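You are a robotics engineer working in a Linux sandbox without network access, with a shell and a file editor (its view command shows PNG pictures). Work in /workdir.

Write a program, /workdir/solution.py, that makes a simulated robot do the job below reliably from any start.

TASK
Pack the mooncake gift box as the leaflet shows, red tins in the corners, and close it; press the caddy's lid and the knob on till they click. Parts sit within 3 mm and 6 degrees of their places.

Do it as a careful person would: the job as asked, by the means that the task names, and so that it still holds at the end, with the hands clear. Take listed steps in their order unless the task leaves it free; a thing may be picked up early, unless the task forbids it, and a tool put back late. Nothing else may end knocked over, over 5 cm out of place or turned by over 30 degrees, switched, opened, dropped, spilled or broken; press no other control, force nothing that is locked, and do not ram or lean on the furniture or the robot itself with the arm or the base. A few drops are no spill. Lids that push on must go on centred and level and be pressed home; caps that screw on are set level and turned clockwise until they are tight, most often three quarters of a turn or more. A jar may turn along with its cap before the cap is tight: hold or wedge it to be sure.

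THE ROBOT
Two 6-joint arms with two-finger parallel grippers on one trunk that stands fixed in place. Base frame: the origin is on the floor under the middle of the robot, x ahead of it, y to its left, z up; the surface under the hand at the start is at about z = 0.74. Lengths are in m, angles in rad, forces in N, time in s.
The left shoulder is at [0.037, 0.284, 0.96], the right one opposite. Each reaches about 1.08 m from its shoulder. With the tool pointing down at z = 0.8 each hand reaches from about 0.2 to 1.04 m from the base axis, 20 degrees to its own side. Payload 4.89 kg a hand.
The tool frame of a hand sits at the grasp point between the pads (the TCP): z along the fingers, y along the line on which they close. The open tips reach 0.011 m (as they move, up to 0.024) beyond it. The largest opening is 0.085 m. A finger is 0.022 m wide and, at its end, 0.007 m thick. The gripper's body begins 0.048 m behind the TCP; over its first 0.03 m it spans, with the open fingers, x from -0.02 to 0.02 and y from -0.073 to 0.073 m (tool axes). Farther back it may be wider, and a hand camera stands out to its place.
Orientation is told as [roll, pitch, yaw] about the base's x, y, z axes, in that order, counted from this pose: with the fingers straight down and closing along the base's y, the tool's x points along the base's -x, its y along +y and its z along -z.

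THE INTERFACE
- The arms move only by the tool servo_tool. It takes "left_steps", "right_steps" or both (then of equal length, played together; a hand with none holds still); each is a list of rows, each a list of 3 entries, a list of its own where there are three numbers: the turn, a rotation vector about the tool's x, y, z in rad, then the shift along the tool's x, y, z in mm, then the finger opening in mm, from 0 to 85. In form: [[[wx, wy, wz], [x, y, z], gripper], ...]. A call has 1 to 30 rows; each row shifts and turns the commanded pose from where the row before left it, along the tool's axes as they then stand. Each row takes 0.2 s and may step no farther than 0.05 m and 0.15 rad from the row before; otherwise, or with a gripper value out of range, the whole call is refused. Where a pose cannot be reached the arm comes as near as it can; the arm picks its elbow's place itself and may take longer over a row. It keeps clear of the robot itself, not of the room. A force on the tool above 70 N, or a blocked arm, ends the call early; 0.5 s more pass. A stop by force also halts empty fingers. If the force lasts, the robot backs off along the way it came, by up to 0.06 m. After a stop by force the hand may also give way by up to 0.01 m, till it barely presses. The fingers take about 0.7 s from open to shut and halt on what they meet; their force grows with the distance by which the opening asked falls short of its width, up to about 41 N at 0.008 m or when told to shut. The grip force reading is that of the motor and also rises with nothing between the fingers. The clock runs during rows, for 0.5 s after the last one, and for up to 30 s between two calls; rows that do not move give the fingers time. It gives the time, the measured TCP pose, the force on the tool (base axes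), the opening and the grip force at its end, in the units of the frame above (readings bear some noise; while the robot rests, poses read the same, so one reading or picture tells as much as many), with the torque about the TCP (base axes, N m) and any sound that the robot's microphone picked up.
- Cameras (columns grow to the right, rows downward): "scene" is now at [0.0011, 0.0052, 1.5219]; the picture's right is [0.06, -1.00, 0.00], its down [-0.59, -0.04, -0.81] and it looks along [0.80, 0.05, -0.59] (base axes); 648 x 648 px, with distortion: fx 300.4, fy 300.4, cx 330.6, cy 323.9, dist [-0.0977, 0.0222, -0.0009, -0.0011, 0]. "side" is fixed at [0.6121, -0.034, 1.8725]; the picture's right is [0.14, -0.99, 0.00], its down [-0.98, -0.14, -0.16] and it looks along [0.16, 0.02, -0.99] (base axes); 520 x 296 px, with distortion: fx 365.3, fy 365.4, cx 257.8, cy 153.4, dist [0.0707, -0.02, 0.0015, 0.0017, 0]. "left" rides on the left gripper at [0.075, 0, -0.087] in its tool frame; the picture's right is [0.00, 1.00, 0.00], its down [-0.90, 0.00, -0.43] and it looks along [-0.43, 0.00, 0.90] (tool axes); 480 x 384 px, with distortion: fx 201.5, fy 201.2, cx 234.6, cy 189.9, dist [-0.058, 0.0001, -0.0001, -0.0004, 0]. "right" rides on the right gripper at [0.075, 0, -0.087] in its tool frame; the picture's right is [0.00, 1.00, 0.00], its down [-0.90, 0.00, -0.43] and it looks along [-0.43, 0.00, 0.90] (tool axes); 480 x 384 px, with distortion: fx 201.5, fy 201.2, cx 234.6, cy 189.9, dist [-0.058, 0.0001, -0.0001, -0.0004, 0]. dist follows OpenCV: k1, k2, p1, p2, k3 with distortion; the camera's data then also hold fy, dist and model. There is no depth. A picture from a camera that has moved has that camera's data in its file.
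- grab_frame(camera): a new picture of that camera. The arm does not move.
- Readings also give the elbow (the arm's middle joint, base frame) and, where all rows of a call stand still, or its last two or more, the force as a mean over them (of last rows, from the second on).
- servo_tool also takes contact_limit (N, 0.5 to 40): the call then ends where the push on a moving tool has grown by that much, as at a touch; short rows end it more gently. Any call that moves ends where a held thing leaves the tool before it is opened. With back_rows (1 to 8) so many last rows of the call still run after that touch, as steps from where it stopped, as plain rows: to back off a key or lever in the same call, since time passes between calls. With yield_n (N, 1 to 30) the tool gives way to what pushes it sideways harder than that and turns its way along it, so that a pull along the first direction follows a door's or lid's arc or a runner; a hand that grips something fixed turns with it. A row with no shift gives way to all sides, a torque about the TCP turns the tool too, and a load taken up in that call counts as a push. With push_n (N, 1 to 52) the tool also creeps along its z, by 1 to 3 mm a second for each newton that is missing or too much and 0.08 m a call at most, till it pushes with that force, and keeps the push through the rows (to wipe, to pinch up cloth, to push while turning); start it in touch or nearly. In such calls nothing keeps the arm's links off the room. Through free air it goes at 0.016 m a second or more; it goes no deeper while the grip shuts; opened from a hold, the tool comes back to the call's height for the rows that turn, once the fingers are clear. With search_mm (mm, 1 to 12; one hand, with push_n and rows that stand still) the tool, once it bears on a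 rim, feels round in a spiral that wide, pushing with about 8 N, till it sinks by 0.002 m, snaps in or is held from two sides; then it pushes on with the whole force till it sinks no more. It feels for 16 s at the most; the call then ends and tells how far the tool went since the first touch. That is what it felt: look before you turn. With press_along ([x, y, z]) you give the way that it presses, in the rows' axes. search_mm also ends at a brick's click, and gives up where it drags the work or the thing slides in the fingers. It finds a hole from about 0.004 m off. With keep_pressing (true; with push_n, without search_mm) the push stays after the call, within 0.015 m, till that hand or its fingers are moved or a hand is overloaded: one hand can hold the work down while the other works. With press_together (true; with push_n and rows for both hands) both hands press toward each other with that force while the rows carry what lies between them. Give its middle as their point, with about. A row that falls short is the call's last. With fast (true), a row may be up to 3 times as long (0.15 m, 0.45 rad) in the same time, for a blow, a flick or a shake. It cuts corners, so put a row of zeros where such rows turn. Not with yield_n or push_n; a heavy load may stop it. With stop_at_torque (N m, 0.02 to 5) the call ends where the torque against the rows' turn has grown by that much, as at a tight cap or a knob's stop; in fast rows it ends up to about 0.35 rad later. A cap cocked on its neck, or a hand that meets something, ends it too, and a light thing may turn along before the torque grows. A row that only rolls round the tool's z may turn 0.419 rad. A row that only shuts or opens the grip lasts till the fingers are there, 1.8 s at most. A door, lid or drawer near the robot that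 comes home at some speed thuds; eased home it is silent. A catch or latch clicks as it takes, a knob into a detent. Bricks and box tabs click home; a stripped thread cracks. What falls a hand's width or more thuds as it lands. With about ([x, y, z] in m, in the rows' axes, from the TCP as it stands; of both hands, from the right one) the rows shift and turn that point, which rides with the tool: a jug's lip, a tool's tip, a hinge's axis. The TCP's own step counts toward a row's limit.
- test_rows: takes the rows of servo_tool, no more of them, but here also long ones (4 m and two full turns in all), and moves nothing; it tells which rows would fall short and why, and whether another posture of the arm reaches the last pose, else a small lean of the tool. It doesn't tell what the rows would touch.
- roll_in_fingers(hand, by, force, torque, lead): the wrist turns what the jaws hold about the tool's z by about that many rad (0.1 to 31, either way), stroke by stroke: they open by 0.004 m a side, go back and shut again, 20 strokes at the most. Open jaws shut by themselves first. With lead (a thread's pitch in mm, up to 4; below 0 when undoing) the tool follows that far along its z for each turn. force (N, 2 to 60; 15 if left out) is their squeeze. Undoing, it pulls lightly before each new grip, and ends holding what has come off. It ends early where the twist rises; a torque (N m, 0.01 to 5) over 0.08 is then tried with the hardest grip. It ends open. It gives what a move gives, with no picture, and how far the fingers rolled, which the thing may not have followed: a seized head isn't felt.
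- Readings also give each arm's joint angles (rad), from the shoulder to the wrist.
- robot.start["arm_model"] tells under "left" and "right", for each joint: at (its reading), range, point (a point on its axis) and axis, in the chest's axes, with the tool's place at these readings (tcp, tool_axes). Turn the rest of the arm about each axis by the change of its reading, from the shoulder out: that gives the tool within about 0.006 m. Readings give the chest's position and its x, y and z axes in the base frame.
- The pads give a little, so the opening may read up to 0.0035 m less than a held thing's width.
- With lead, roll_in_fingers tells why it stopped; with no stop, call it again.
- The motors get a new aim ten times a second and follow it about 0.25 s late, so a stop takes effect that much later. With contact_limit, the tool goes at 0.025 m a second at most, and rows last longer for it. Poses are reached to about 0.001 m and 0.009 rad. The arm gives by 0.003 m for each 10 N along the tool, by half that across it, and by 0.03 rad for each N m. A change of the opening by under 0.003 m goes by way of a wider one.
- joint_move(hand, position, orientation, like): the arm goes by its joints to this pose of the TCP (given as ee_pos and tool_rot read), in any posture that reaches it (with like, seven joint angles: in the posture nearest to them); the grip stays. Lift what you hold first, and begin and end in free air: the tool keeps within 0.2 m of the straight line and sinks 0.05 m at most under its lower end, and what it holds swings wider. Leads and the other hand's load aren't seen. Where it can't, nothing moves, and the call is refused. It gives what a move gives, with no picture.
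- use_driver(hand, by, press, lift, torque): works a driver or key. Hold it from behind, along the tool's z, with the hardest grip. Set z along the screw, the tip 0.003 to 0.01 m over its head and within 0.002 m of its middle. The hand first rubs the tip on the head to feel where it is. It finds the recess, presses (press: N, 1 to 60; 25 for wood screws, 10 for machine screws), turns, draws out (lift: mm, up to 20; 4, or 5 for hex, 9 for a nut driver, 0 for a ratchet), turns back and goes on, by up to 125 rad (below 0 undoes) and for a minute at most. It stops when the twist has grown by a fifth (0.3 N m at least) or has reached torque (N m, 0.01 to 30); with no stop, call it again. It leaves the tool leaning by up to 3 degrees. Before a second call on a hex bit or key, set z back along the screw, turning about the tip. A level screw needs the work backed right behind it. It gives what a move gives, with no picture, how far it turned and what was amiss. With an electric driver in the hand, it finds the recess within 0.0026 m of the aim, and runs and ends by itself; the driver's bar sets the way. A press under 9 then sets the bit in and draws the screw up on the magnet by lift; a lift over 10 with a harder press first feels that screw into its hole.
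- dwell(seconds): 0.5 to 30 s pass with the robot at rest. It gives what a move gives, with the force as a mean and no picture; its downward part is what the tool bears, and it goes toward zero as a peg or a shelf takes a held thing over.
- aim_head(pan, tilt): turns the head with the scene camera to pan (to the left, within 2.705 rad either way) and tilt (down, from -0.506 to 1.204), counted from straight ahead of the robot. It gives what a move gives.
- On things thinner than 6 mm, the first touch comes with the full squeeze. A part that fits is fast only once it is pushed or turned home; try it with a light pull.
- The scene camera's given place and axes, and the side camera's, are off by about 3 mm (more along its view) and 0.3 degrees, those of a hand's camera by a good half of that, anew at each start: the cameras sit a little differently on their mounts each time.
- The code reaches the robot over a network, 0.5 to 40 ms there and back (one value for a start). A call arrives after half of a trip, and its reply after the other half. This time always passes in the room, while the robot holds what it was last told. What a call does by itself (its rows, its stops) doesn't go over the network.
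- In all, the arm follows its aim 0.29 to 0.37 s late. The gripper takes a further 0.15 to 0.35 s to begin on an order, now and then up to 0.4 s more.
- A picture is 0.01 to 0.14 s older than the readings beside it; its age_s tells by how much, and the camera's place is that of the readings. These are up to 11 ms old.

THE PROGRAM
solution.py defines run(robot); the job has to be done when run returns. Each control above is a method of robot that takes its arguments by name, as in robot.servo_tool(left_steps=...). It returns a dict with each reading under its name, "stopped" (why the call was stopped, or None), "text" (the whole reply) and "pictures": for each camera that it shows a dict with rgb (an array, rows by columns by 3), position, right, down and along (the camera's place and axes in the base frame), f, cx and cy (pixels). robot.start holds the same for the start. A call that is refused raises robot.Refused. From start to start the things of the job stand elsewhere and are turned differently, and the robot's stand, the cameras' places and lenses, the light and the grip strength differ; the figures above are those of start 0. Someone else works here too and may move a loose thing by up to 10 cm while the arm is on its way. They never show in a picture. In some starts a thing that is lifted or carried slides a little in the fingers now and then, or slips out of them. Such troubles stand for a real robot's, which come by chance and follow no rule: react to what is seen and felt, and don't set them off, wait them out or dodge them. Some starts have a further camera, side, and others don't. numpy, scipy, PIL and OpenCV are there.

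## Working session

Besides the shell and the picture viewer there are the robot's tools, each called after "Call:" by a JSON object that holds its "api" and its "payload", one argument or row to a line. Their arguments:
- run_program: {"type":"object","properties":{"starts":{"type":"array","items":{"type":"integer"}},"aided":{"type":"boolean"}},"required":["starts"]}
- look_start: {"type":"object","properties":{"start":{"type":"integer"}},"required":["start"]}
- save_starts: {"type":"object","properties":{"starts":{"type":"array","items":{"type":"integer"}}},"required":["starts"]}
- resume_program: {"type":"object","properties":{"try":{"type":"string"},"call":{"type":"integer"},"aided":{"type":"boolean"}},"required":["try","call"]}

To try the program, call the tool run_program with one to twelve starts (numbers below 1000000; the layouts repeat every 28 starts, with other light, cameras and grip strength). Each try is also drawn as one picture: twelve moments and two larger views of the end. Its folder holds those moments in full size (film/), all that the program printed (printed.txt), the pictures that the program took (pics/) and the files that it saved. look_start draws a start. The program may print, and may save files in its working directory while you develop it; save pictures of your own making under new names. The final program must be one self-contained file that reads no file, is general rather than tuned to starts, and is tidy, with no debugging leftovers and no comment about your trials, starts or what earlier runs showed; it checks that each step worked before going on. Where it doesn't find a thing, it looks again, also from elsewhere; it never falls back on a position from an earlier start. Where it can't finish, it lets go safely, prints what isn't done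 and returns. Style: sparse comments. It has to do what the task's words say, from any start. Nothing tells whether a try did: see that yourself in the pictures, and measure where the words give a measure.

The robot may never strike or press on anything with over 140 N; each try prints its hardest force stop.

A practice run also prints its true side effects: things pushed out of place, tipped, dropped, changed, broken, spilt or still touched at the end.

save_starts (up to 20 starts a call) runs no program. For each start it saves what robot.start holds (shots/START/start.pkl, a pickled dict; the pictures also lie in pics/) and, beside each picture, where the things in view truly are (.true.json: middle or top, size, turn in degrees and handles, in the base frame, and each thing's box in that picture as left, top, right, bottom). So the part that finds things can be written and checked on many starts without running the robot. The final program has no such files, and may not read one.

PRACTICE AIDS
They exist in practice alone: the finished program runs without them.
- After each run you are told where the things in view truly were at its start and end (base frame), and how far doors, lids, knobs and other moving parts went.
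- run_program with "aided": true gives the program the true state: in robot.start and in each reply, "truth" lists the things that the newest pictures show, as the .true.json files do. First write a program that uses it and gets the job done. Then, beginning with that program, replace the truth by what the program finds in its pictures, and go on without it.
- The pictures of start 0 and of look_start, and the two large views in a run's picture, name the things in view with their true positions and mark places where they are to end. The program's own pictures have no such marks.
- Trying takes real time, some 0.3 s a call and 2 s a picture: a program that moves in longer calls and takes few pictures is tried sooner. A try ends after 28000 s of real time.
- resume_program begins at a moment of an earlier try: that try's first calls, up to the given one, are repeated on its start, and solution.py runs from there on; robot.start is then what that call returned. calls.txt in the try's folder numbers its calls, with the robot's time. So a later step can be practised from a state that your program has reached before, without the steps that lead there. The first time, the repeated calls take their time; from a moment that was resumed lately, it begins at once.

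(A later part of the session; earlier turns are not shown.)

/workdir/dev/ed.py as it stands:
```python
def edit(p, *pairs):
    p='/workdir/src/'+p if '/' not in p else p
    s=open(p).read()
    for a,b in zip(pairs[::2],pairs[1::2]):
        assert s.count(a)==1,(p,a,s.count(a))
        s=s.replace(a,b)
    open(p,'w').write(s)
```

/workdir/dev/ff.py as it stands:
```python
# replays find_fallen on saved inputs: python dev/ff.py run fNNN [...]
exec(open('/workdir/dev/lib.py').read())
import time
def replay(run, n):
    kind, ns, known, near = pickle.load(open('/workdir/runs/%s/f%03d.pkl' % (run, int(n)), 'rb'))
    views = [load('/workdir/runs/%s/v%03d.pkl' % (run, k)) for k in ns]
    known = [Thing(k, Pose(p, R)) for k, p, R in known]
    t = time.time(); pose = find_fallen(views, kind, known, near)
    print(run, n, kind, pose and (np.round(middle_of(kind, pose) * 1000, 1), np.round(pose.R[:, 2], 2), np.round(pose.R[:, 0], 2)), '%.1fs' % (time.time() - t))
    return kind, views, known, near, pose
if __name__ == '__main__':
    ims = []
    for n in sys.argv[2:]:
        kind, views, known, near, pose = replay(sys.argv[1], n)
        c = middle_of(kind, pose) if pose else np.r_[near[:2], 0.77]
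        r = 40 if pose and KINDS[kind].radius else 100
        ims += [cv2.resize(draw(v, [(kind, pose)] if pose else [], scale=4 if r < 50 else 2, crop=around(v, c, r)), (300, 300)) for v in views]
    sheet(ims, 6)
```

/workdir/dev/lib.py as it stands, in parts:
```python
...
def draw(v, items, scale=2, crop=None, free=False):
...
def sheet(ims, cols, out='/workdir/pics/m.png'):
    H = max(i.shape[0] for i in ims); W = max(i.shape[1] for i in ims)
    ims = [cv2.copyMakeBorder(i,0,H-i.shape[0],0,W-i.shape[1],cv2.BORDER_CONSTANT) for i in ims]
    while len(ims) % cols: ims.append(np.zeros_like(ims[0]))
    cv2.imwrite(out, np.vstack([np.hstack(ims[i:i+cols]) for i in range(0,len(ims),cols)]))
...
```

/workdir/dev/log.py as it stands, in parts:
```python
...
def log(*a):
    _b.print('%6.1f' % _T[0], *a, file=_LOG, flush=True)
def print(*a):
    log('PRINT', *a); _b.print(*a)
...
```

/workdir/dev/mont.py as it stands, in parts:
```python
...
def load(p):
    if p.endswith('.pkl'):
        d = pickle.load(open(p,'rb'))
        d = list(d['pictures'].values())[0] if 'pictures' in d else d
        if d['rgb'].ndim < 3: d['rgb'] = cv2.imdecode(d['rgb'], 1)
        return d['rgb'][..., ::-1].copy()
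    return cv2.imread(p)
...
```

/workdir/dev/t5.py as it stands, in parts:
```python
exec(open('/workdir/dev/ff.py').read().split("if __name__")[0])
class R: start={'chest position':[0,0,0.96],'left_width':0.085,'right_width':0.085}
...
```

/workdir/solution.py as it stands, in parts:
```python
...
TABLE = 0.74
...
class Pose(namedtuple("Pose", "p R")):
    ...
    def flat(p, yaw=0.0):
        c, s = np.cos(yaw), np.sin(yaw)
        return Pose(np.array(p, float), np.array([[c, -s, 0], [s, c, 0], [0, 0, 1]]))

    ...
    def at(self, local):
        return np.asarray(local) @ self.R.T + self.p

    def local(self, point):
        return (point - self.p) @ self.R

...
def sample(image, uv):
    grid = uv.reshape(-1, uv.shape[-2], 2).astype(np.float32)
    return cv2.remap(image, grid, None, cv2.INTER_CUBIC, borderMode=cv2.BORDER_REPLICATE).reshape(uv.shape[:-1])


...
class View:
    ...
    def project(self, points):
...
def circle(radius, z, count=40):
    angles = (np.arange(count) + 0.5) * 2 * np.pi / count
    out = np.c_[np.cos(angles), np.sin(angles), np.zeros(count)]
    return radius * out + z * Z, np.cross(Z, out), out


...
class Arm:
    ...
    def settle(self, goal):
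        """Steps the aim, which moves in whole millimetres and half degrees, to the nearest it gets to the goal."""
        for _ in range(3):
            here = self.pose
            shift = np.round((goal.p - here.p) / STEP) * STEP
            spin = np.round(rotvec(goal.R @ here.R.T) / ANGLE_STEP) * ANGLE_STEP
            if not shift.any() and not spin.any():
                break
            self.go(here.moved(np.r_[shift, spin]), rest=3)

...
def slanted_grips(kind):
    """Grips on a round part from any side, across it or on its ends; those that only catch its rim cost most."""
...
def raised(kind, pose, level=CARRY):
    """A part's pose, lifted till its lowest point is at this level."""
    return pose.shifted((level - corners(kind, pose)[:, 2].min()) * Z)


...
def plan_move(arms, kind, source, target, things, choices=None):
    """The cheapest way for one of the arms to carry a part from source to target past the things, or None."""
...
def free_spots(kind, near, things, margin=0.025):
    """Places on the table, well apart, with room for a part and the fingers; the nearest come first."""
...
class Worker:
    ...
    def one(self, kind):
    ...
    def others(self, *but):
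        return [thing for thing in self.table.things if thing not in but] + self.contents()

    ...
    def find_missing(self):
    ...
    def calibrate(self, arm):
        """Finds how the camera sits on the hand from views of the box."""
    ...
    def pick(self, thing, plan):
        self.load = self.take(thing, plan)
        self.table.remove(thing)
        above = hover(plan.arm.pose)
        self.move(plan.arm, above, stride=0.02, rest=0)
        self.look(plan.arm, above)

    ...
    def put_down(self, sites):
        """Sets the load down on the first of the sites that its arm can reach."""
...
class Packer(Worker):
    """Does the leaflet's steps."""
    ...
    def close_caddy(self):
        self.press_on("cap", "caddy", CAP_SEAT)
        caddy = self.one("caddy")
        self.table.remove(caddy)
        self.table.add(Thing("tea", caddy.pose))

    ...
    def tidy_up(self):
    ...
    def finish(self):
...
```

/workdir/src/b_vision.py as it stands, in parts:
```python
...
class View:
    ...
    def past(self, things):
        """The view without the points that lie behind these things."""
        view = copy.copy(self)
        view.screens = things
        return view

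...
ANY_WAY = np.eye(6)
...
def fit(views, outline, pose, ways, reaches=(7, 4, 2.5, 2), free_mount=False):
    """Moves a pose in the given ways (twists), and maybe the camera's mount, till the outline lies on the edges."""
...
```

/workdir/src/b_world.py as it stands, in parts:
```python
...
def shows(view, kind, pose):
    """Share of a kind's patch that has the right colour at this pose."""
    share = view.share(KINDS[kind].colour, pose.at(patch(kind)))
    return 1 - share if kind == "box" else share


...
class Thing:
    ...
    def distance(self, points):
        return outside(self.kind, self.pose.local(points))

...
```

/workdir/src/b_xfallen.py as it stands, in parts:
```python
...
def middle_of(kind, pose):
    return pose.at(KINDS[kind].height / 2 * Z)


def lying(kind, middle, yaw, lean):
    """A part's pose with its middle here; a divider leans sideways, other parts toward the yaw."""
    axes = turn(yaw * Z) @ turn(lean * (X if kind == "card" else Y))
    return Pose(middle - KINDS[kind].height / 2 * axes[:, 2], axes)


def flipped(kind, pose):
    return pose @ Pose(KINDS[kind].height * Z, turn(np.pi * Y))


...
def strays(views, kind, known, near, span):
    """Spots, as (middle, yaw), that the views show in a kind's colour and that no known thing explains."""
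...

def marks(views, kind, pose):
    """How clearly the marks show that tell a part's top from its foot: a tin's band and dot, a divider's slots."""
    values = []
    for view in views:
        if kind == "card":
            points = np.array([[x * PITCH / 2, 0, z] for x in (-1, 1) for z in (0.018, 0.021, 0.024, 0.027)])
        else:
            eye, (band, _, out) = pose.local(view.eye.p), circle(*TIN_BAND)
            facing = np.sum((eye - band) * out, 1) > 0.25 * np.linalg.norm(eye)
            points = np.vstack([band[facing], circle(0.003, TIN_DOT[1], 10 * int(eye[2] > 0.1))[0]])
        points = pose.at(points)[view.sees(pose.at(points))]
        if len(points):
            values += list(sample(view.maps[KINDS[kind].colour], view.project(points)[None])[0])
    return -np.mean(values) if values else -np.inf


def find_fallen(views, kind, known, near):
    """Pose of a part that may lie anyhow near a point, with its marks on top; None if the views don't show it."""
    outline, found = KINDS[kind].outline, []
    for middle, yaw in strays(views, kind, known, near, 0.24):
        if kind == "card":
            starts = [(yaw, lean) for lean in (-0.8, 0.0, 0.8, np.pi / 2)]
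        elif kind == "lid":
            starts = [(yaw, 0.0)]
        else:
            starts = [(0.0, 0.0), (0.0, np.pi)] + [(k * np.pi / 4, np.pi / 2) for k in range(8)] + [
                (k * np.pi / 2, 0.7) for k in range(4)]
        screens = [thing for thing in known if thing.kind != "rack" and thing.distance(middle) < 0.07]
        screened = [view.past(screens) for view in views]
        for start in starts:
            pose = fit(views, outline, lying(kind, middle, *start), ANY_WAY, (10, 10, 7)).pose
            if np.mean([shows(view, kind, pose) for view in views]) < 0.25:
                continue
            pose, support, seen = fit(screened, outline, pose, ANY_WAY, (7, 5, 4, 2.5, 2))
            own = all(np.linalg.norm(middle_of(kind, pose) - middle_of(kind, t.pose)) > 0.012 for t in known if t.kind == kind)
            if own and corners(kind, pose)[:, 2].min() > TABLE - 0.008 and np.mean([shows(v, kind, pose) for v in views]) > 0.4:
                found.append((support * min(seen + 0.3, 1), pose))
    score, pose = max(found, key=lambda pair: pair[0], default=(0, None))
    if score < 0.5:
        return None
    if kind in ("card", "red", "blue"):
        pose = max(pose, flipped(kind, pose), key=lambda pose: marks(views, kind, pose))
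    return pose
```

View /workdir/pics/m.png

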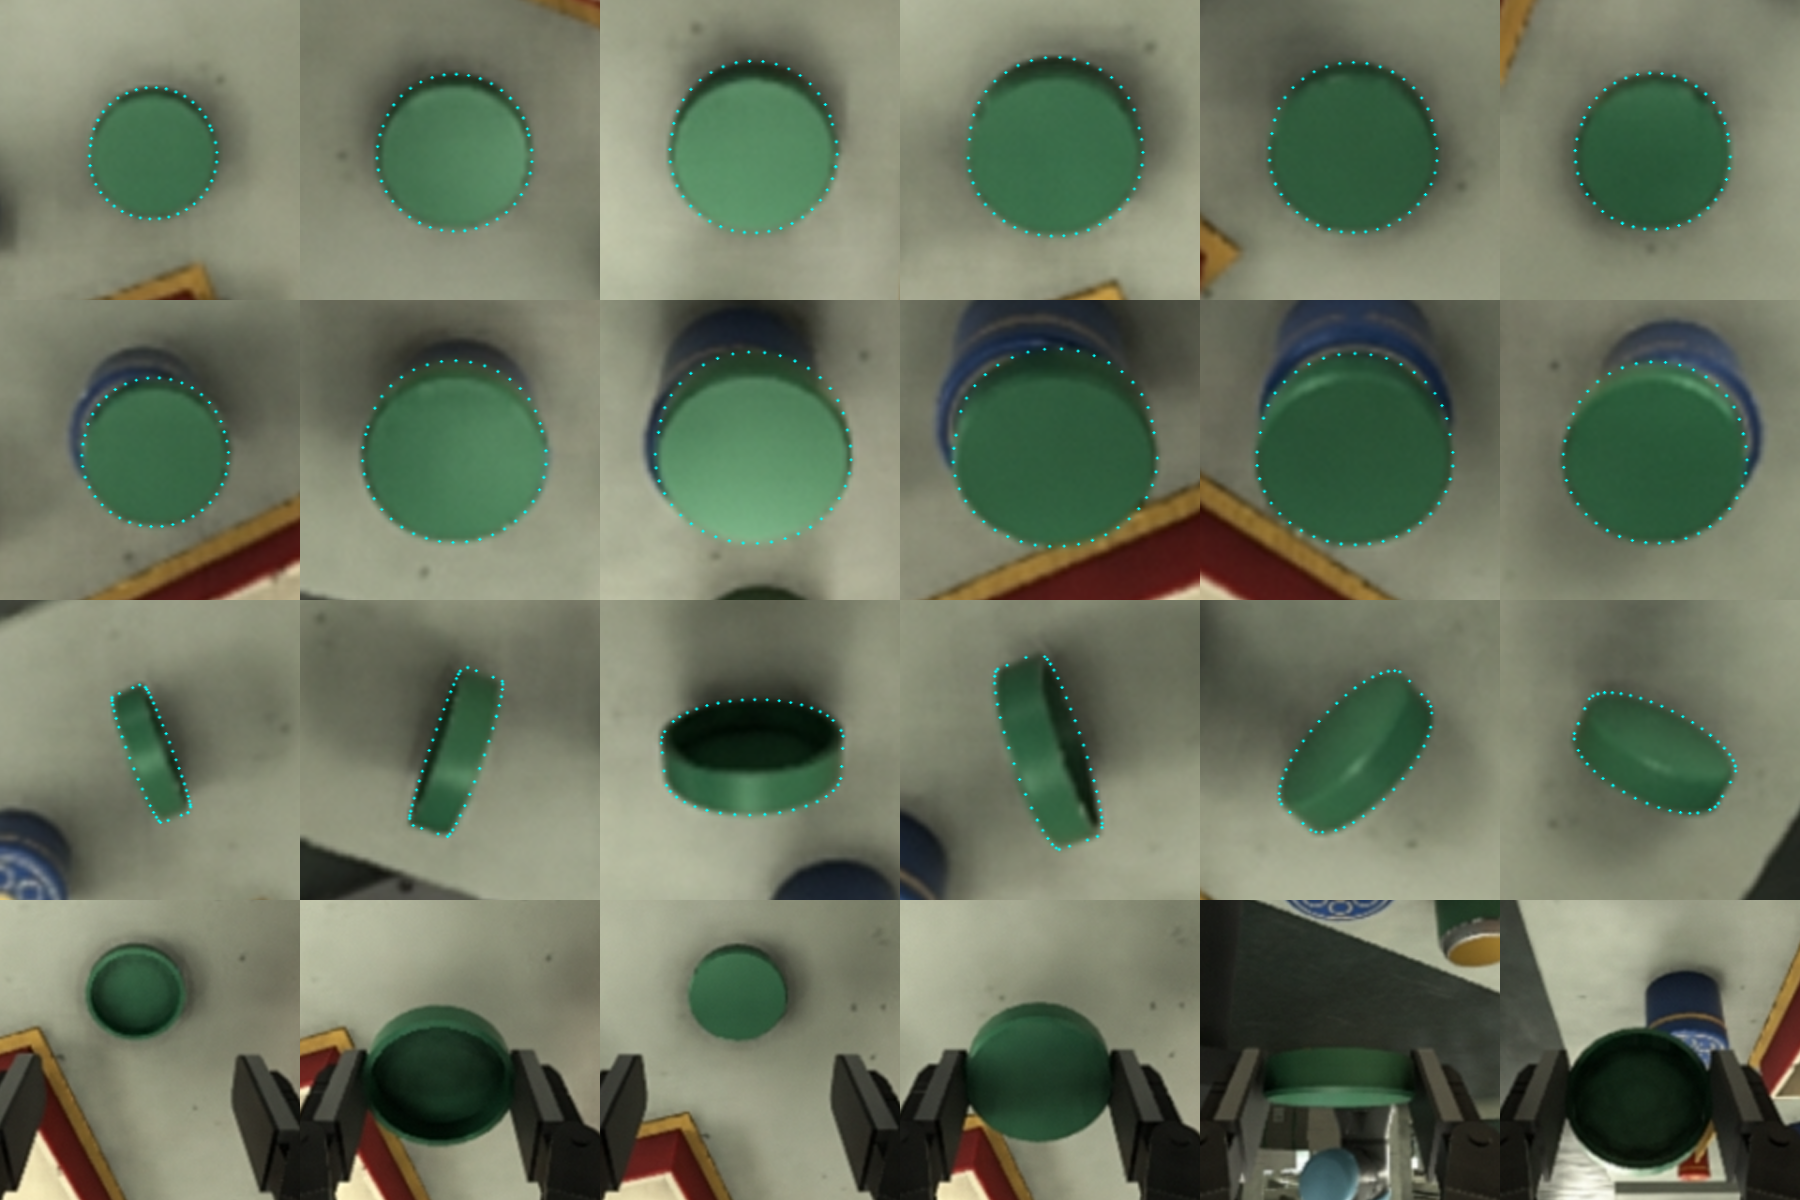

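```bash
cd /workdir && cat > dev/t6.py <<'E'
exec(open('/workdir/dev/ff.py').read().split("if __name__")[0])
ims=[]
for n in (34,40,54,70,84):
    kind,views,known,near,pose=replay('022_start30',n)
    for middle,yaw in strays(views,kind,known,near,0.24):
        screens = [thing for thing in known if thing.kind != "rack" and thing.distance(middle) < 0.07]
        screened = [view.past(screens) for view in views]
        p0=lying(kind,middle,yaw,0)
        p = fit(views, lid_outline, p0, ANY_WAY, (10, 10, 7)).pose
        f = fit(screened, lid_outline, p, ANY_WAY, (7, 5, 4, 2.5, 2))
        print('   ',middle,round(yaw,2),'->',middle_of(kind,f.pose),f.pose.R[:,2].round(2),round(f.support,2),round(f.seen,2),np.mean([shows(v, kind, f.pose) for v in views]).round(2))
        if n in (40,70) and len(ims)<(3 if n==40 else 6): ims+=[draw(v,[(kind,p0)],scale=1) for v in views[0:5:2]]
sheet(ims,3)
E
python dev/t6.py
```

```text
022_start30 34 lid (array([878.5, 253.1, 787.3]), array([0.01, 0.18, 0.98]), array([ 0.3 ,  0.94, -0.18])) 2.8s
    [0.874  0.2444 0.813 ] 1.28 -> [0.8785 0.2531 0.7873] [0.01 0.18 0.98] 0.99 1.0 0.87
    [0.958  0.1994 0.813 ] 0.96 -> [0.9614 0.2035 0.8135] [0.02 0.01 1.  ] 0.08 0.84 0.5
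    [0.988  0.2144 0.803 ] 1.28 -> [0.9948 0.2181 0.7948] [-0.02  0.2   0.98] 0.23 0.84 0.58
022_start30 40 lid None 2.4s
    [0.8785 0.2501 0.823 ] 1.28 -> [0.8786 0.252  0.8201] [0.06 0.04 1.  ] 0.11 0.94 0.8
    [0.9595 0.2021 0.813 ] 0.96 -> [0.9611 0.1962 0.8155] [0.11 0.07 0.99] 0.09 0.85 0.56
    [0.9625 0.2201 0.823 ] 1.2 -> [0.9657 0.2242 0.8215] [0.09 0.02 1.  ] 0.12 0.79 0.46
022_start30 54 lid None 2.6s
    [0.876 0.25  0.823] 1.28 -> [0.8783 0.251  0.8205] [0.05 0.02 1.  ] 0.11 0.9 0.78
    [0.96  0.202 0.813] 0.96 -> [0.9637 0.1983 0.8145] [0.11 0.07 0.99] 0.09 0.84 0.55
    [0.789 0.193 0.753] 1.04 -> [0.7861 0.1858 0.7503] [0.18 0.13 0.98] 0.05 0.89 0.56
022_start30 70 lid None 2.4s
    [0.863  0.2839 0.813 ] 1.28 -> [0.8569 0.2849 0.8197] [ 0.18 -0.07  0.98] 0.14 1.0 0.8
    [0.848  0.2119 0.813 ] 1.44 -> [0.8414 0.2045 0.8064] [-0.07  0.14  0.99] 0.12 0.97 0.52
    [0.77   0.2299 0.753 ] 1.04 -> [0.7757 0.2241 0.7486] [-0.05 -0.15  0.99] 0.06 0.89 0.65
022_start30 84 lid (array([864. , 290.4, 784.3]), array([0.06, 0.19, 0.98]), array([ 0.26,  0.94, -0.2 ])) 2.3s
    [0.864 0.283 0.813] 1.28 -> [0.864  0.2904 0.7843] [0.06 0.19 0.98] 0.99 0.99 0.82
    [0.849 0.211 0.813] 1.44 -> [0.8496 0.2094 0.8098] [0.06 0.28 0.96] 0.11 0.93 0.5
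    [0.777 0.229 0.753] 1.12 -> [0.7798 0.2282 0.7664] [0.32 0.15 0.94] 0.07 0.93 0.46
```

View /workdir/pics/m.png

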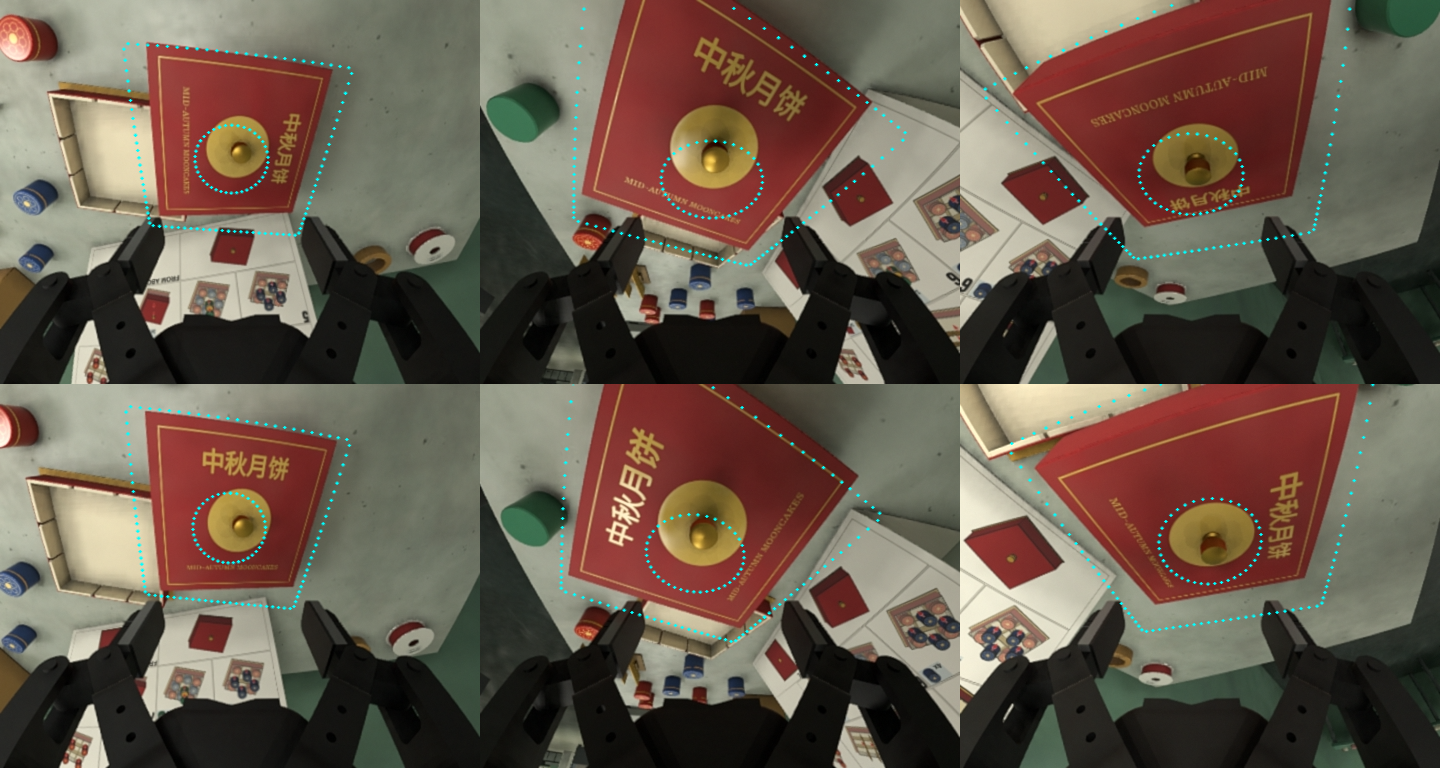

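```bash
cd /workdir && python - <<'E'
exec(open('dev/ed.py').read())
s=open('src/b_xfallen.py').read()
edit('b_xfallen.py',s[s.index('        if kind == "card":\n            starts'):s.index('        screens = [')],'',
'''        for start in starts:
            pose = fit(views, outline, lying(kind, middle, *start), ANY_WAY, (10, 10, 7)).pose
''','''        for guess in guesses(kind, middle, yaw):
            pose = fit(views, outline, guess, ANY_WAY, (10, 10, 10, 7)).pose
''','''def marks(views''','''def guesses(kind, middle, yaw):
    if kind == "lid":
        return [lying(kind, np.r_[middle[:2], TABLE + height], yaw, 0.0) for height in (0.03, 0.045, 0.06, 0.075)]
    if kind == "card":
        return [lying(kind, middle, yaw, lean) for lean in (-0.8, 0.0, 0.8, np.pi / 2)]
    counts = {0.0: 1, 0.7: 4, np.pi / 2: 8, np.pi: 1}
    return [lying(kind, middle, 2 * np.pi * k / count, lean) for lean, count in counts.items() for k in range(count)]


def marks(views''')
E
cat > dev/t6.py <<'E'
exec(open('/workdir/dev/ff.py').read().split("if __name__")[0])
for n in (34,40,54,70,84): replay('022_start30',n)
for n in (28,34,42,48,56):
    kind,views,known,near,pose=replay('022_start34',n)
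    for v in views:
        eye=pose.local(v.eye.p); z=0.012*(eye[2]>0)
        print('    up %.2f'%(eye[2]/np.linalg.norm(eye)),[round(float(sample(v.rgb[...,1],v.project(pose.at(circle(r,z)[0]))[None]).mean()),2) for r in (0.005,0.012,0.016,0.018,0.02,0.022,0.023,0.024)])
v=load('runs/022_start34/v059.pkl'); pose=Pose.flat([0.7406,0.2582,0.74])
print([round(float(sample(v.rgb[...,1],v.project(pose.at(circle(r,0.012)[0]))[None]).mean()),2) for r in (0.005,0.012,0.016,0.018,0.02,0.022,0.023,0.024)])
E
python dev/t6.py
cat > dev/x4.py <<'E'


def run(robot):
    p = Packer(robot)
    p.find_missing()
    for arm in p.arms: p.calibrate(arm)
    p.close_caddy()
    for kind in ("tea", "knob"):
        for lean in (np.pi / 2, np.pi, np.pi / 2):
            thing = p.one(kind)
            spots = free_spots(kind, np.array([0.78, -0.1, 0]), p.others())[:6]
            sites = [raised(kind, lying(kind, s.p, yaw, lean), TABLE) for s in spots for yaw in (np.pi / 2, -np.pi / 2, np.pi)]
            try:
                for site in sites:
                    plan = plan_move(p.arms, kind, thing.pose, site, p.others(thing), [g for g in slanted_grips(kind) if g.cost < 0.2])
                    if plan: break
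                else:
                    log('NO PLAN', kind, lean); continue
                p.pick(thing, plan); p.put_down([site])
                p.find_missing()
                t = p.one(kind)
                if t.pose.R[:, 2] @ site.R[:, 2] < 0: t.pose = flipped(kind, t.pose); log('FLIPPED')
            except Setback as e:
                log('SETBACK', e); p.find_missing()
    p.finish()
E
cat src/*.py dev/log.py dev/x4.py > solution.py
```

```text
022_start30 34 lid (array([878.5, 253.1, 787.3]), array([0.01, 0.18, 0.98]), array([ 0.3 ,  0.94, -0.18])) 7.8s
022_start30 40 lid (array([878.7, 253. , 787.2]), array([0.01, 0.18, 0.98]), array([ 0.3 ,  0.94, -0.18])) 7.6s
022_start30 54 lid (array([878.7, 253. , 787.3]), array([0.01, 0.18, 0.98]), array([ 0.3 ,  0.94, -0.18])) 7.7s
022_start30 70 lid (array([863.9, 290.6, 784.3]), array([0.05, 0.19, 0.98]), array([ 0.26,  0.94, -0.2 ])) 7.2s
022_start30 84 lid (array([864. , 290.4, 784.3]), array([0.06, 0.19, 0.98]), array([ 0.26,  0.94, -0.2 ])) 10.9s
022_start34 28 cap (array([695.1, 198.5, 744.2]), array([-0.  , -0.02, -1.  ]), array([-0.97, -0.23,  0.  ])) 6.8s
    up -0.94 [0.69, 0.7, 0.7, 0.7, 0.7, 0.69, 0.66, 0.63]
    up -0.92 [0.63, 0.63, 0.63, 0.63, 0.63, 0.62, 0.59, 0.56]
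    up -1.00 [0.71, 0.71, 0.71, 0.71, 0.7, 0.7, 0.68, 0.61]
    up -0.87 [0.65, 0.64, 0.65, 0.65, 0.65, 0.64, 0.61, 0.59]
    up -0.76 [0.82, 0.82, 0.82, 0.82, 0.82, 0.79, 0.77, 0.77]
    up -0.80 [0.57, 0.57, 0.57, 0.57, 0.57, 0.55, 0.54, 0.55]
022_start34 34 cap (array([695.3, 198.3, 746.3]), array([0.03, 0.03, 1.  ]), array([ 1.  , -0.  , -0.03])) 7.2s
    up 0.96 [0.76, 0.76, 0.76, 0.76, 0.77, 0.74, 0.71, 0.68]
    up 0.95 [0.91, 0.9, 0.89, 0.89, 0.89, 0.87, 0.8, 0.72]
    up 0.93 [0.9, 0.89, 0.89, 0.89, 0.89, 0.86, 0.77, 0.7]
    up 0.89 [0.62, 0.62, 0.62, 0.63, 0.62, 0.61, 0.61, 0.61]
    up 0.90 [0.62, 0.62, 0.62, 0.63, 0.63, 0.61, 0.61, 0.62]
    up 0.94 [0.52, 0.54, 0.54, 0.55, 0.55, 0.54, 0.52, 0.53]
022_start34 42 cap (array([692.7, 111.3, 788.6]), array([-0.01,  0.  , -1.  ]), array([-0.92, -0.39,  0.01])) 5.4s
    up -0.93 [0.74, 0.74, 0.74, 0.74, 0.74, 0.73, 0.72, 0.71]
    up -0.84 [0.59, 0.59, 0.6, 0.6, 0.6, 0.6, 0.61, 0.63]
    up -0.99 [0.78, 0.81, 0.81, 0.81, 0.81, 0.8, 0.8, 0.74]
    up -0.83 [0.77, 0.77, 0.77, 0.78, 0.78, 0.77, 0.76, 0.72]
    up -0.67 [0.86, 0.86, 0.85, 0.85, 0.85, 0.85, 0.86, 0.87]
    up -0.70 [0.7, 0.69, 0.68, 0.68, 0.68, 0.69, 0.71, 0.76]
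022_start34 48 cap (array([693.2, 111. , 789.9]), array([0.02, 0.  , 1.  ]), array([-0.73,  0.69,  0.01])) 5.7s
    up 0.95 [0.73, 0.73, 0.73, 0.73, 0.73, 0.72, 0.7, 0.68]
    up 0.93 [0.78, 0.76, 0.76, 0.75, 0.75, 0.74, 0.7, 0.69]
    up 0.88 [0.95, 0.94, 0.93, 0.93, 0.93, 0.92, 0.86, 0.75]
    up 0.85 [0.59, 0.6, 0.6, 0.6, 0.6, 0.59, 0.61, 0.63]
    up 0.87 [0.65, 0.65, 0.66, 0.66, 0.66, 0.65, 0.67, 0.74]
    up 0.92 [0.5, 0.51, 0.51, 0.51, 0.52, 0.51, 0.53, 0.59]
022_start34 56 cap (array([660.8, 181.2, 764.6]), array([-0.01,  1.  , -0.01]), array([-0.04, -0.01, -1.  ])) 7.3s
    up 0.10 [0.37, 0.36, 0.39, 0.42, 0.45, 0.52, 0.55, 0.58]
    up 0.11 [0.26, 0.27, 0.31, 0.33, 0.37, 0.41, 0.43, 0.46]
    up 0.43 [0.12, 0.15, 0.16, 0.16, 0.16, 0.22, 0.29, 0.39]
    up 0.17 [0.27, 0.24, 0.26, 0.28, 0.31, 0.38, 0.43, 0.47]
    up -0.34 [0.63, 0.63, 0.62, 0.62, 0.62, 0.62, 0.63, 0.66]
    up -0.34 [0.59, 0.59, 0.58, 0.57, 0.57, 0.57, 0.58, 0.6]
[0.54, 0.49, 0.42, 0.36, 0.33, 0.47, 0.61, 0.67]
```

Call:
{"api": "run_program", "payload": {
  "starts": [34]
}}

```text
start 34: the program crashed; ended at 140 s after 65 calls; force stops 0; side effects: mc caddy is still touched; mc caddy lid is still touched; picture: runs/023_start34/film.png
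truly, at the start (base frame, m): 
truly, at the end (base frame, m): 
Traceback (most recent call last):
  File "solution.py", line 1688, in run
    p.close_caddy()
    ~~~~~~~~~~~~~^^
  File "solution.py", line 1546, in close_caddy
    self.press_on("cap", "caddy", CAP_SEAT)
    ~~~~~~~~~~~~~^^^^^^^^^^^^^^^^^^^^^^^^^^
  File "solution.py", line 1629, in new
    r = old(self, *a, **k)
  File "solution.py", line 1542, in press_on
    raise Setback(f"the {NAMES[kind]} doesn't click")
<run_path>.Setback: the caddy's lid doesn't click
```

```bash
cd /workdir && tail -22 runs/023_start34/log.txt | cut -c1-330; grep -h -A14 "STEP press_on \['cap'" runs/01[89]*/log.txt runs/02[02]*/log.txt | grep -v "inhand\|pick\|see\|asked -7\|grip" | sed 's/stopped in row.*as far along as the tool got//' | cut -c1-150 | head -70
```

```text
  27.4 survey to v008 [('lid', 0.86, 0.45), ('box', 0.85, 0.11), ('red', 0.96, -0.07), ('red', 0.88, -0.07), ('red', 0.88, -0.4), ('red', 0.75, -0.3), ('blue', 0.88, -0.19), ('blue', 1.02, -0.15), ('blue', 0.96, -0.31), ('blue', 0.69, 0.11), ('card', 0.74, -0.15), ('card', 0.67, -0.15), ('card', 0.71, -0.15), ('card', 0.78, -0.1
  27.4 STEP calibrate []
  74.4 STEP calibrate []
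 102.0 STEP press_on ['cap', 'caddy']
 102.0  pick cap left tilt 0.0 cost 0.26 grip [0.0, 0.0, 23.1] 49.4
 112.0    see v021 cap [678.4, 251.3] d [0.8, 0.2] dyaw 0.0 
 117.1    feel 4 asked -73.9 went [-0.9, -0.1, -73.9] False F [0.3, -0.3, -0.1] T [0.01, 0.01, 0.03]
 123.2    grip 41.4 -> 49.2 28.5
 126.1    inhand v022 cap d [-0.2, -0.1, 0.3] rot [0.0, 0.0, 0.0] sup 1.00 seen 0.71 w 49.2
 128.9    inhand v023 cap d [0.0, -0.0, -0.0] rot [0.0, -0.0, 0.0] sup 1.00 seen 0.71 w 49.2
 128.9    see v023 caddy [686.8, 4.2] d [1.2, -0.0] dyaw 0.0 
 130.6    grip 0.0 -> 49.2 42.4
 136.2    feel 3 asked -24.0 went [-0.3, -0.4, -22.6] False F [1.2, -0.7, 2.6] T [-0.04, 0.0, 0.0]
 136.2    lower left -2.5 off [-0.1, -0.7] rot [-3.0, 4.0, 1.8]
 137.5    feel 10 asked -5.5 went [0.1, 0.0, -1.3] False F [-3.0, 2.3, 11.3] T [0.03, 0.02, 0.0]
 138.8    feel 16 asked -4.2 went [0.0, -0.2, -0.2] False F [-1.6, 0.9, 20.0] T [-0.01, 0.08, -0.01]
 139.8    feel 22 asked -4.0 went [0.2, -0.1, -0.1] False F [-3.1, 0.6, 25.2] T [0.0, 0.11, -0.02]
 592.4 STEP press_on ['cap', 'caddy']
 621.8    feel 3 asked -24.0 went [-0.8, 1.1, -18.1] True F [0.2, -0.1, 0.0] T [-0.01, 0.0, -0.01]
 621.8    lower left 2.0 off [-0.7, 1.2] rot [2.0, 2.0, -2.2]
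 623.2   !! right stopped in row 5 (right hand): the force on the tool changed by as much as was asked; the commanded pose now lies on the row's line,
 623.2    feel 10 asked -10.0 went [1.0, 0.1, -0.9] True F [-0.1, 0.3, -1.4] T [0.0, 0.01, 0.02]
 626.0 STEP pack ['closed caddy']
--
 647.8 STEP press_on ['cap', 'caddy']
 677.0    feel 3 asked -24.0 went [-0.9, -0.5, -18.1] True F [0.5, -0.7, 1.3] T [0.01, -0.01, 0.03]
 677.0    lower left 1.9 off [-0.9, -0.5] rot [-4.0, -1.0, -1.0]
 678.3   !! left  ['heard: snap'] at [679.8, 241.9, 795.8] w 0.0494
 678.3    feel 10 asked -9.9 went [0.1, 0.0, -1.1] True F [-0.1, -0.4, -1.3] T [0.01, 0.02, 0.02]
 680.7 STEP pack ['closed caddy']
--
 673.9 STEP press_on ['cap', 'caddy']
 709.3    feel 3 asked -24.0 went [0.5, 0.8, -17.6] True F [-0.1, -0.4, 0.3] T [-0.02, 0.02, 0.03]
 709.3    lower left 1.7 off [0.2, 1.1] rot [-0.0, -4.0, -2.8]
 710.9   !! left  ['heard: snap'] at [660.7, 115.0, 795.3] w 0.0497
 710.9    feel 10 asked -9.7 went [0.1, -0.2, -1.1] True F [0.4, -1.1, -1.5] T [0.03, 0.02, -0.01]
 713.3 STEP pack ['closed caddy']
--
 597.8 STEP press_on ['cap', 'caddy']
 630.2    feel 3 asked -24.0 went [0.1, 0.1, -18.2] True F [0.7, 0.6, 1.2] T [0.01, -0.02, 0.0]
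 630.2    lower left 1.7 off [0.2, 0.3] rot [0.0, -1.0, 0.4]
 631.7   !! left  ['heard: snap'] at [751.4, 385.4, 795.9] w 0.049
 631.7    feel 10 asked -9.7 went [0.4, 0.1, -1.0] True F [0.1, -0.4, -0.2] T [0.01, -0.07, -0.01]
 634.3 STEP pack ['closed caddy']
--
1228.0 STEP press_on ['cap', 'caddy']
1257.1    feel 3 asked -24.0 went [-0.1, 0.0, -18.2] True F [0.6, 0.8, 1.0] T [-0.03, -0.03, -0.01]
1257.1    lower left 1.7 off [-0.3, 0.4] rot [2.0, 2.0, -2.2]
1258.7   !! left  ['heard: snap'] at [814.8, -8.7, 795.0] w 0.0491
1258.7    feel 10 asked -9.7 went [0.5, -0.2, -1.0] True F [-0.3, -0.4, -1.2] T [0.01, 0.01, -0.03]
1261.4 STEP pack ['closed caddy']
--
1119.9 STEP press_on ['cap', 'caddy']
1147.3    feel 3 asked -24.0 went [0.5, -0.1, -18.1] True F [-1.3, -0.6, -0.1] T [0.01, -0.01, -0.01]
1147.3    lower left 1.9 off [0.4, 0.1] rot [-1.0, -2.0, 1.4]
1148.7   !! left  ['heard: snap'] at [655.7, -76.7, 795.1] w 0.049
1148.7    feel 10 asked -9.9 went [0.0, -0.3, -1.2] True F [0.5, -0.4, -0.3] T [-0.05, 0.0, 0.02]
1150.9 STEP pack ['closed caddy']
--
 106.4 STEP press_on ['cap', 'caddy']
 143.5    feel 3 asked -24.0 went [-0.1, 0.8, -19.8] True F [-0.6, -0.3, 0.9] T [0.02, -0.02, -0.02]
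 143.5    lower left 1.5 off [-0.4, 0.8] rot [0.0, -0.0, 0.0]
 145.0   !! left  ['heard: snap'] at [680.2, 242.8, 795.6] w 0.0493
 145.0    feel 10 asked -9.5 went [-0.2, -0.2, -1.3] True F [0.6, -0.1, 0.2] T [0.03, 0.0, 0.03]
 147.5 STEP press_on ['knob', 'lid']
--
 106.5 STEP press_on ['cap', 'caddy']
 130.3   DROP cap [682.2, 109.8, 825.0]
 132.5 PRINT Setback: the caddy's lid slipped out of the fingers.
 154.4   FALLEN v028 cap near [682.2, 109.8, 825.0] ('at', [695.1, 198.5, 744.2], 'axis', [-0.0, -0.01, -1.0])
 183.6   FALLEN v034 cap near [695.1, 198.5, 744.2] ('at', [695.3, 198.3, 746.3], 'axis', [0.03, 0.03, 1.0])
 183.6 STEP press_on ['cap', 'caddy']
 216.2   DROP cap [686.7, 3.7, 833.7]
 218.2 PRINT Setback: the caddy's lid slipped out of the fingers.
 245.7   FALLEN v042 cap near [686.6, 3.7, 833.7] ('at', [692.6, 111.2, 790.0], 'axis', [0.0, 0.0, 1.0])
 273.1   FALLEN v048 cap near [692.6, 111.2, 790.0] ('at', [693.0, 111.0, 788.4], 'axis', [-0.01, -0.01, -1.0])
 273.1   DO relocate
--
 397.9 STEP press_on ['cap', 'caddy']
 426.7    feel 3 asked -24.0 went [0.2, 0.3, -10.2] True F [0.5, -0.3, 0.8] T [0.01, -0.01, -0.02]
 426.7    lower left 10.0 off [0.1, 0.7] rot [-1.0, -1.0, 0.8]
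 428.2    feel 10 asked -18.0 went [0.3, -0.2, 0.0] True F [0.6, -0.2, 0.6] T [-0.04, 0.01, 0.0]
 429.9    feel 16 asked -18.0 went [0.6, -0.2, -0.2] True F [-0.4, 0.1, 2.6] T [-0.02, -0.05, 0.02]
 432.1    feel 22 asked -17.8 went [0.3, -0.2, -0.1] True F [0.0, -0.2, 2.6] T [-0.02, -0.01, -0.01]
 432.1 PRINT Setback: the caddy's lid doesn't click.
```

```bash
cd /workdir && ls runs/023_start34 runs/023_start34/film; tail -12 runs/023_start34/calls.txt; python -c "
import cv2
im=cv2.imread('runs/023_start34/film.png'); print(im.shape)"
```

```text
runs/023_start34:
calls.txt
film
film.png
log.txt
pics
printed.txt
solution.py
v001.pkl
v002.pkl
v003.pkl
v004.pkl
v005.pkl
v006.pkl
v007.pkl
v008.pkl
v009.pkl
v010.pkl
v011.pkl
v012.pkl
v013.pkl
v014.pkl
v015.pkl
v016.pkl
v017.pkl
v018.pkl
v019.pkl
v020.pkl
v021.pkl
v022.pkl
v023.pkl

runs/023_start34/film:
00_0s.png
01_13s.png
02_20s.png
03_52s.png
04_68s.png
05_74s.png
06_89s.png
07_95s.png
08_109s.png
09_125s.png
10_132s.png
11_140s.png
54 124.6 s servo_tool
55 126.1 s servo_tool
56 126.1 s grab_frame
57 128.9 s servo_tool
58 128.9 s grab_frame
59 130.6 s servo_tool
60 132.3 s servo_tool
61 133.8 s servo_tool
62 136.2 s servo_tool
63 137.5 s servo_tool
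64 138.8 s servo_tool
65 139.8 s servo_tool
(1000, 1280, 3)
```

View /workdir/runs/023_start34/film.png

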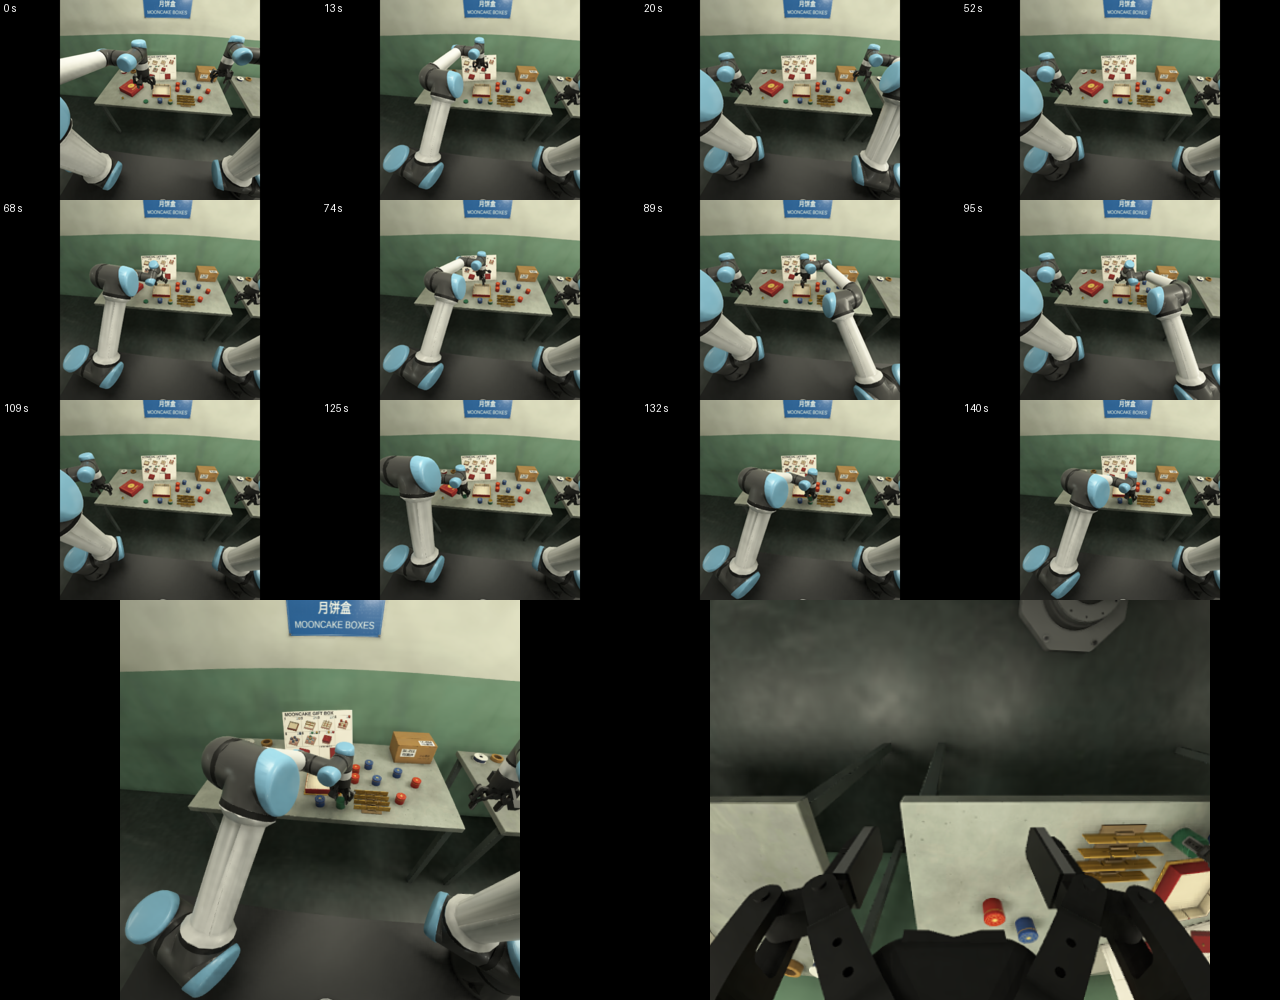

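```bash
cd /workdir && python - <<'E'
s=open('dev/x4.py').read()
s=s.replace('''    p.close_caddy()
''','''    for _ in range(3):
        try:
            p.tidy_up(); p.close_caddy(); break
        except Setback as e: log('SETBACK', e)
''')
open('dev/x4.py','w').write(s)
E
cat src/*.py dev/log.py dev/x4.py > solution.py
```

```text
(no output)
```

Call:
{"api": "run_program", "payload": {
  "starts": [34]
}}

```text
start 34: the program ran to its end; ended at 491 s after 217 calls; force stops 0; side effects: none; picture: runs/024_start34/film.png
truly, at the start (base frame, m): 
truly, at the end (base frame, m):
```

```bash
cd /workdir; python dev/sum.py 024 | cut -c1-190; grep -A12 "STEP press_on" runs/024_start34/log.txt | tail -7 | cut -c1-150; python dev/ff.py 024_start34 $(ls runs/024_start34/f*.pkl | sed 's/.*f0*\([0-9]*\).pkl/\1/')
```

```text
== 024_start34
 #3 press_on ['cap', 'caddy'] | cap left tilt 0.0 
    126.2 SETBACK the fingers missed the caddy's lid
 #4 press_on ['cap', 'caddy'] | cap left tilt 0.0 
    130.7 see v023 cap [678.3, 251.1] d [0.0, 0.0] dyaw 0.0 LOST
    130.7 GONE v023 cap [678.3, 251.1]
    130.7 NEW v023 cap [678.8, 179.3] 0.0
    130.7 SETBACK the caddy's lid has moved
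 #5 press_on ['cap', 'caddy'] | tea right tilt 0.8 
    198.8 DID put_down [840.0, -282.0, 764.1] lean 1.57
    222.2 FALLEN v034 tea near [840.0, -282.0, 764.1] ('at', [841.1, -261.1, 764.1], 'axis', [0.0, 1.0, 0.0])
    251.5 inhand v036 tea d [0.5, -0.5, -1.4] rot [0.1, -36.9, -0.1] sup 0.96 seen 0.59 w 48.3
    267.0 DID put_down [700.0, 0.0, 784.0] lean 3.14
    294.4 FALLEN v042 tea near [700.0, 0.0, 784.0] ('at', [701.0, 0.2, 760.5], 'axis', [0.0, 0.0, 1.0])
    294.4 FLIPPED
    313.7 SETBACK the fingers missed the closed caddy
    341.2 FALLEN v049 tea near [701.1, 0.3, 784.0] ('at', [701.0, 0.2, 760.7], 'axis', [0.0, 0.0, 1.0])
    375.2 lower left 7.5 off [7.3, 0.5] rot [-2.8, 7.8, 0.8]
    377.9 DID put_down [830.5, -100.0, 750.6] lean 1.57
    406.0 FALLEN v057 knob near [830.5, -100.0, 750.6] ('at', [814.7, -100.0, 751.1], 'axis', [-1.0, -0.01, -0.01])
    406.0 NO PLAN knob 3.141592653589793
    454.4 DID put_down [820.0, -170.5, 750.6] lean 1.57
    478.9 FALLEN v065 knob near [820.0, -170.5, 750.6] ('at', [820.1, -158.8, 750.3], 'axis', [0.02, 1.0, -0.05])
   final []
 155.7    inhand v026 cap d [0.1, -0.0, -0.1] rot [-0.0, 0.0, 0.0] sup 0.97 seen 0.69 w 49.2
 155.7    see v026 caddy [686.8, 4.4] d [-0.3, 0.7] dyaw 0.0 
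 157.5    grip 0.0 -> 49.2 42.5
 163.0    feel 3 asked -24.0 went [-0.2, 0.1, -18.3] True F [1.4, 0.1, 1.2] T [0.04, -0.02, 0.0]
 163.0    lower left 1.7 off [0.2, 0.1] rot [1.0, 2.0, 1.8]
 164.5   !! right stopped in row 5 (right hand): the force on the tool changed by as much as was asked; the commanded pose now lies on the row's line,
 164.5    feel 10 asked -9.7 went [0.2, 0.0, -1.2] True F [0.4, -1.0, 0.4] T [0.03, 0.01, 0.0]
024_start34 34 tea (array([ 841.1, -261.1,  764.1]), array([0., 1., 0.]), array([ 0.01,  0.  , -1.  ])) 7.3s
024_start34 42 tea (array([701. ,   0.2, 760.5]), array([0., 0., 1.]), array([ 1.  ,  0.01, -0.  ])) 4.7s
024_start34 49 tea (array([701. ,   0.2, 760.7]), array([0., 0., 1.]), array([-0.05,  1.  , -0.  ])) 4.8s
024_start34 57 knob (array([ 814.7, -100. ,  751.1]), array([-1.  , -0.01, -0.01]), array([ 0.01, -0.  , -1.  ])) 9.7s
024_start34 65 knob (array([ 820.1, -158.8,  750.3]), array([ 0.02,  1.  , -0.05]), array([-0.  , -0.05, -1.  ])) 9.1s
```

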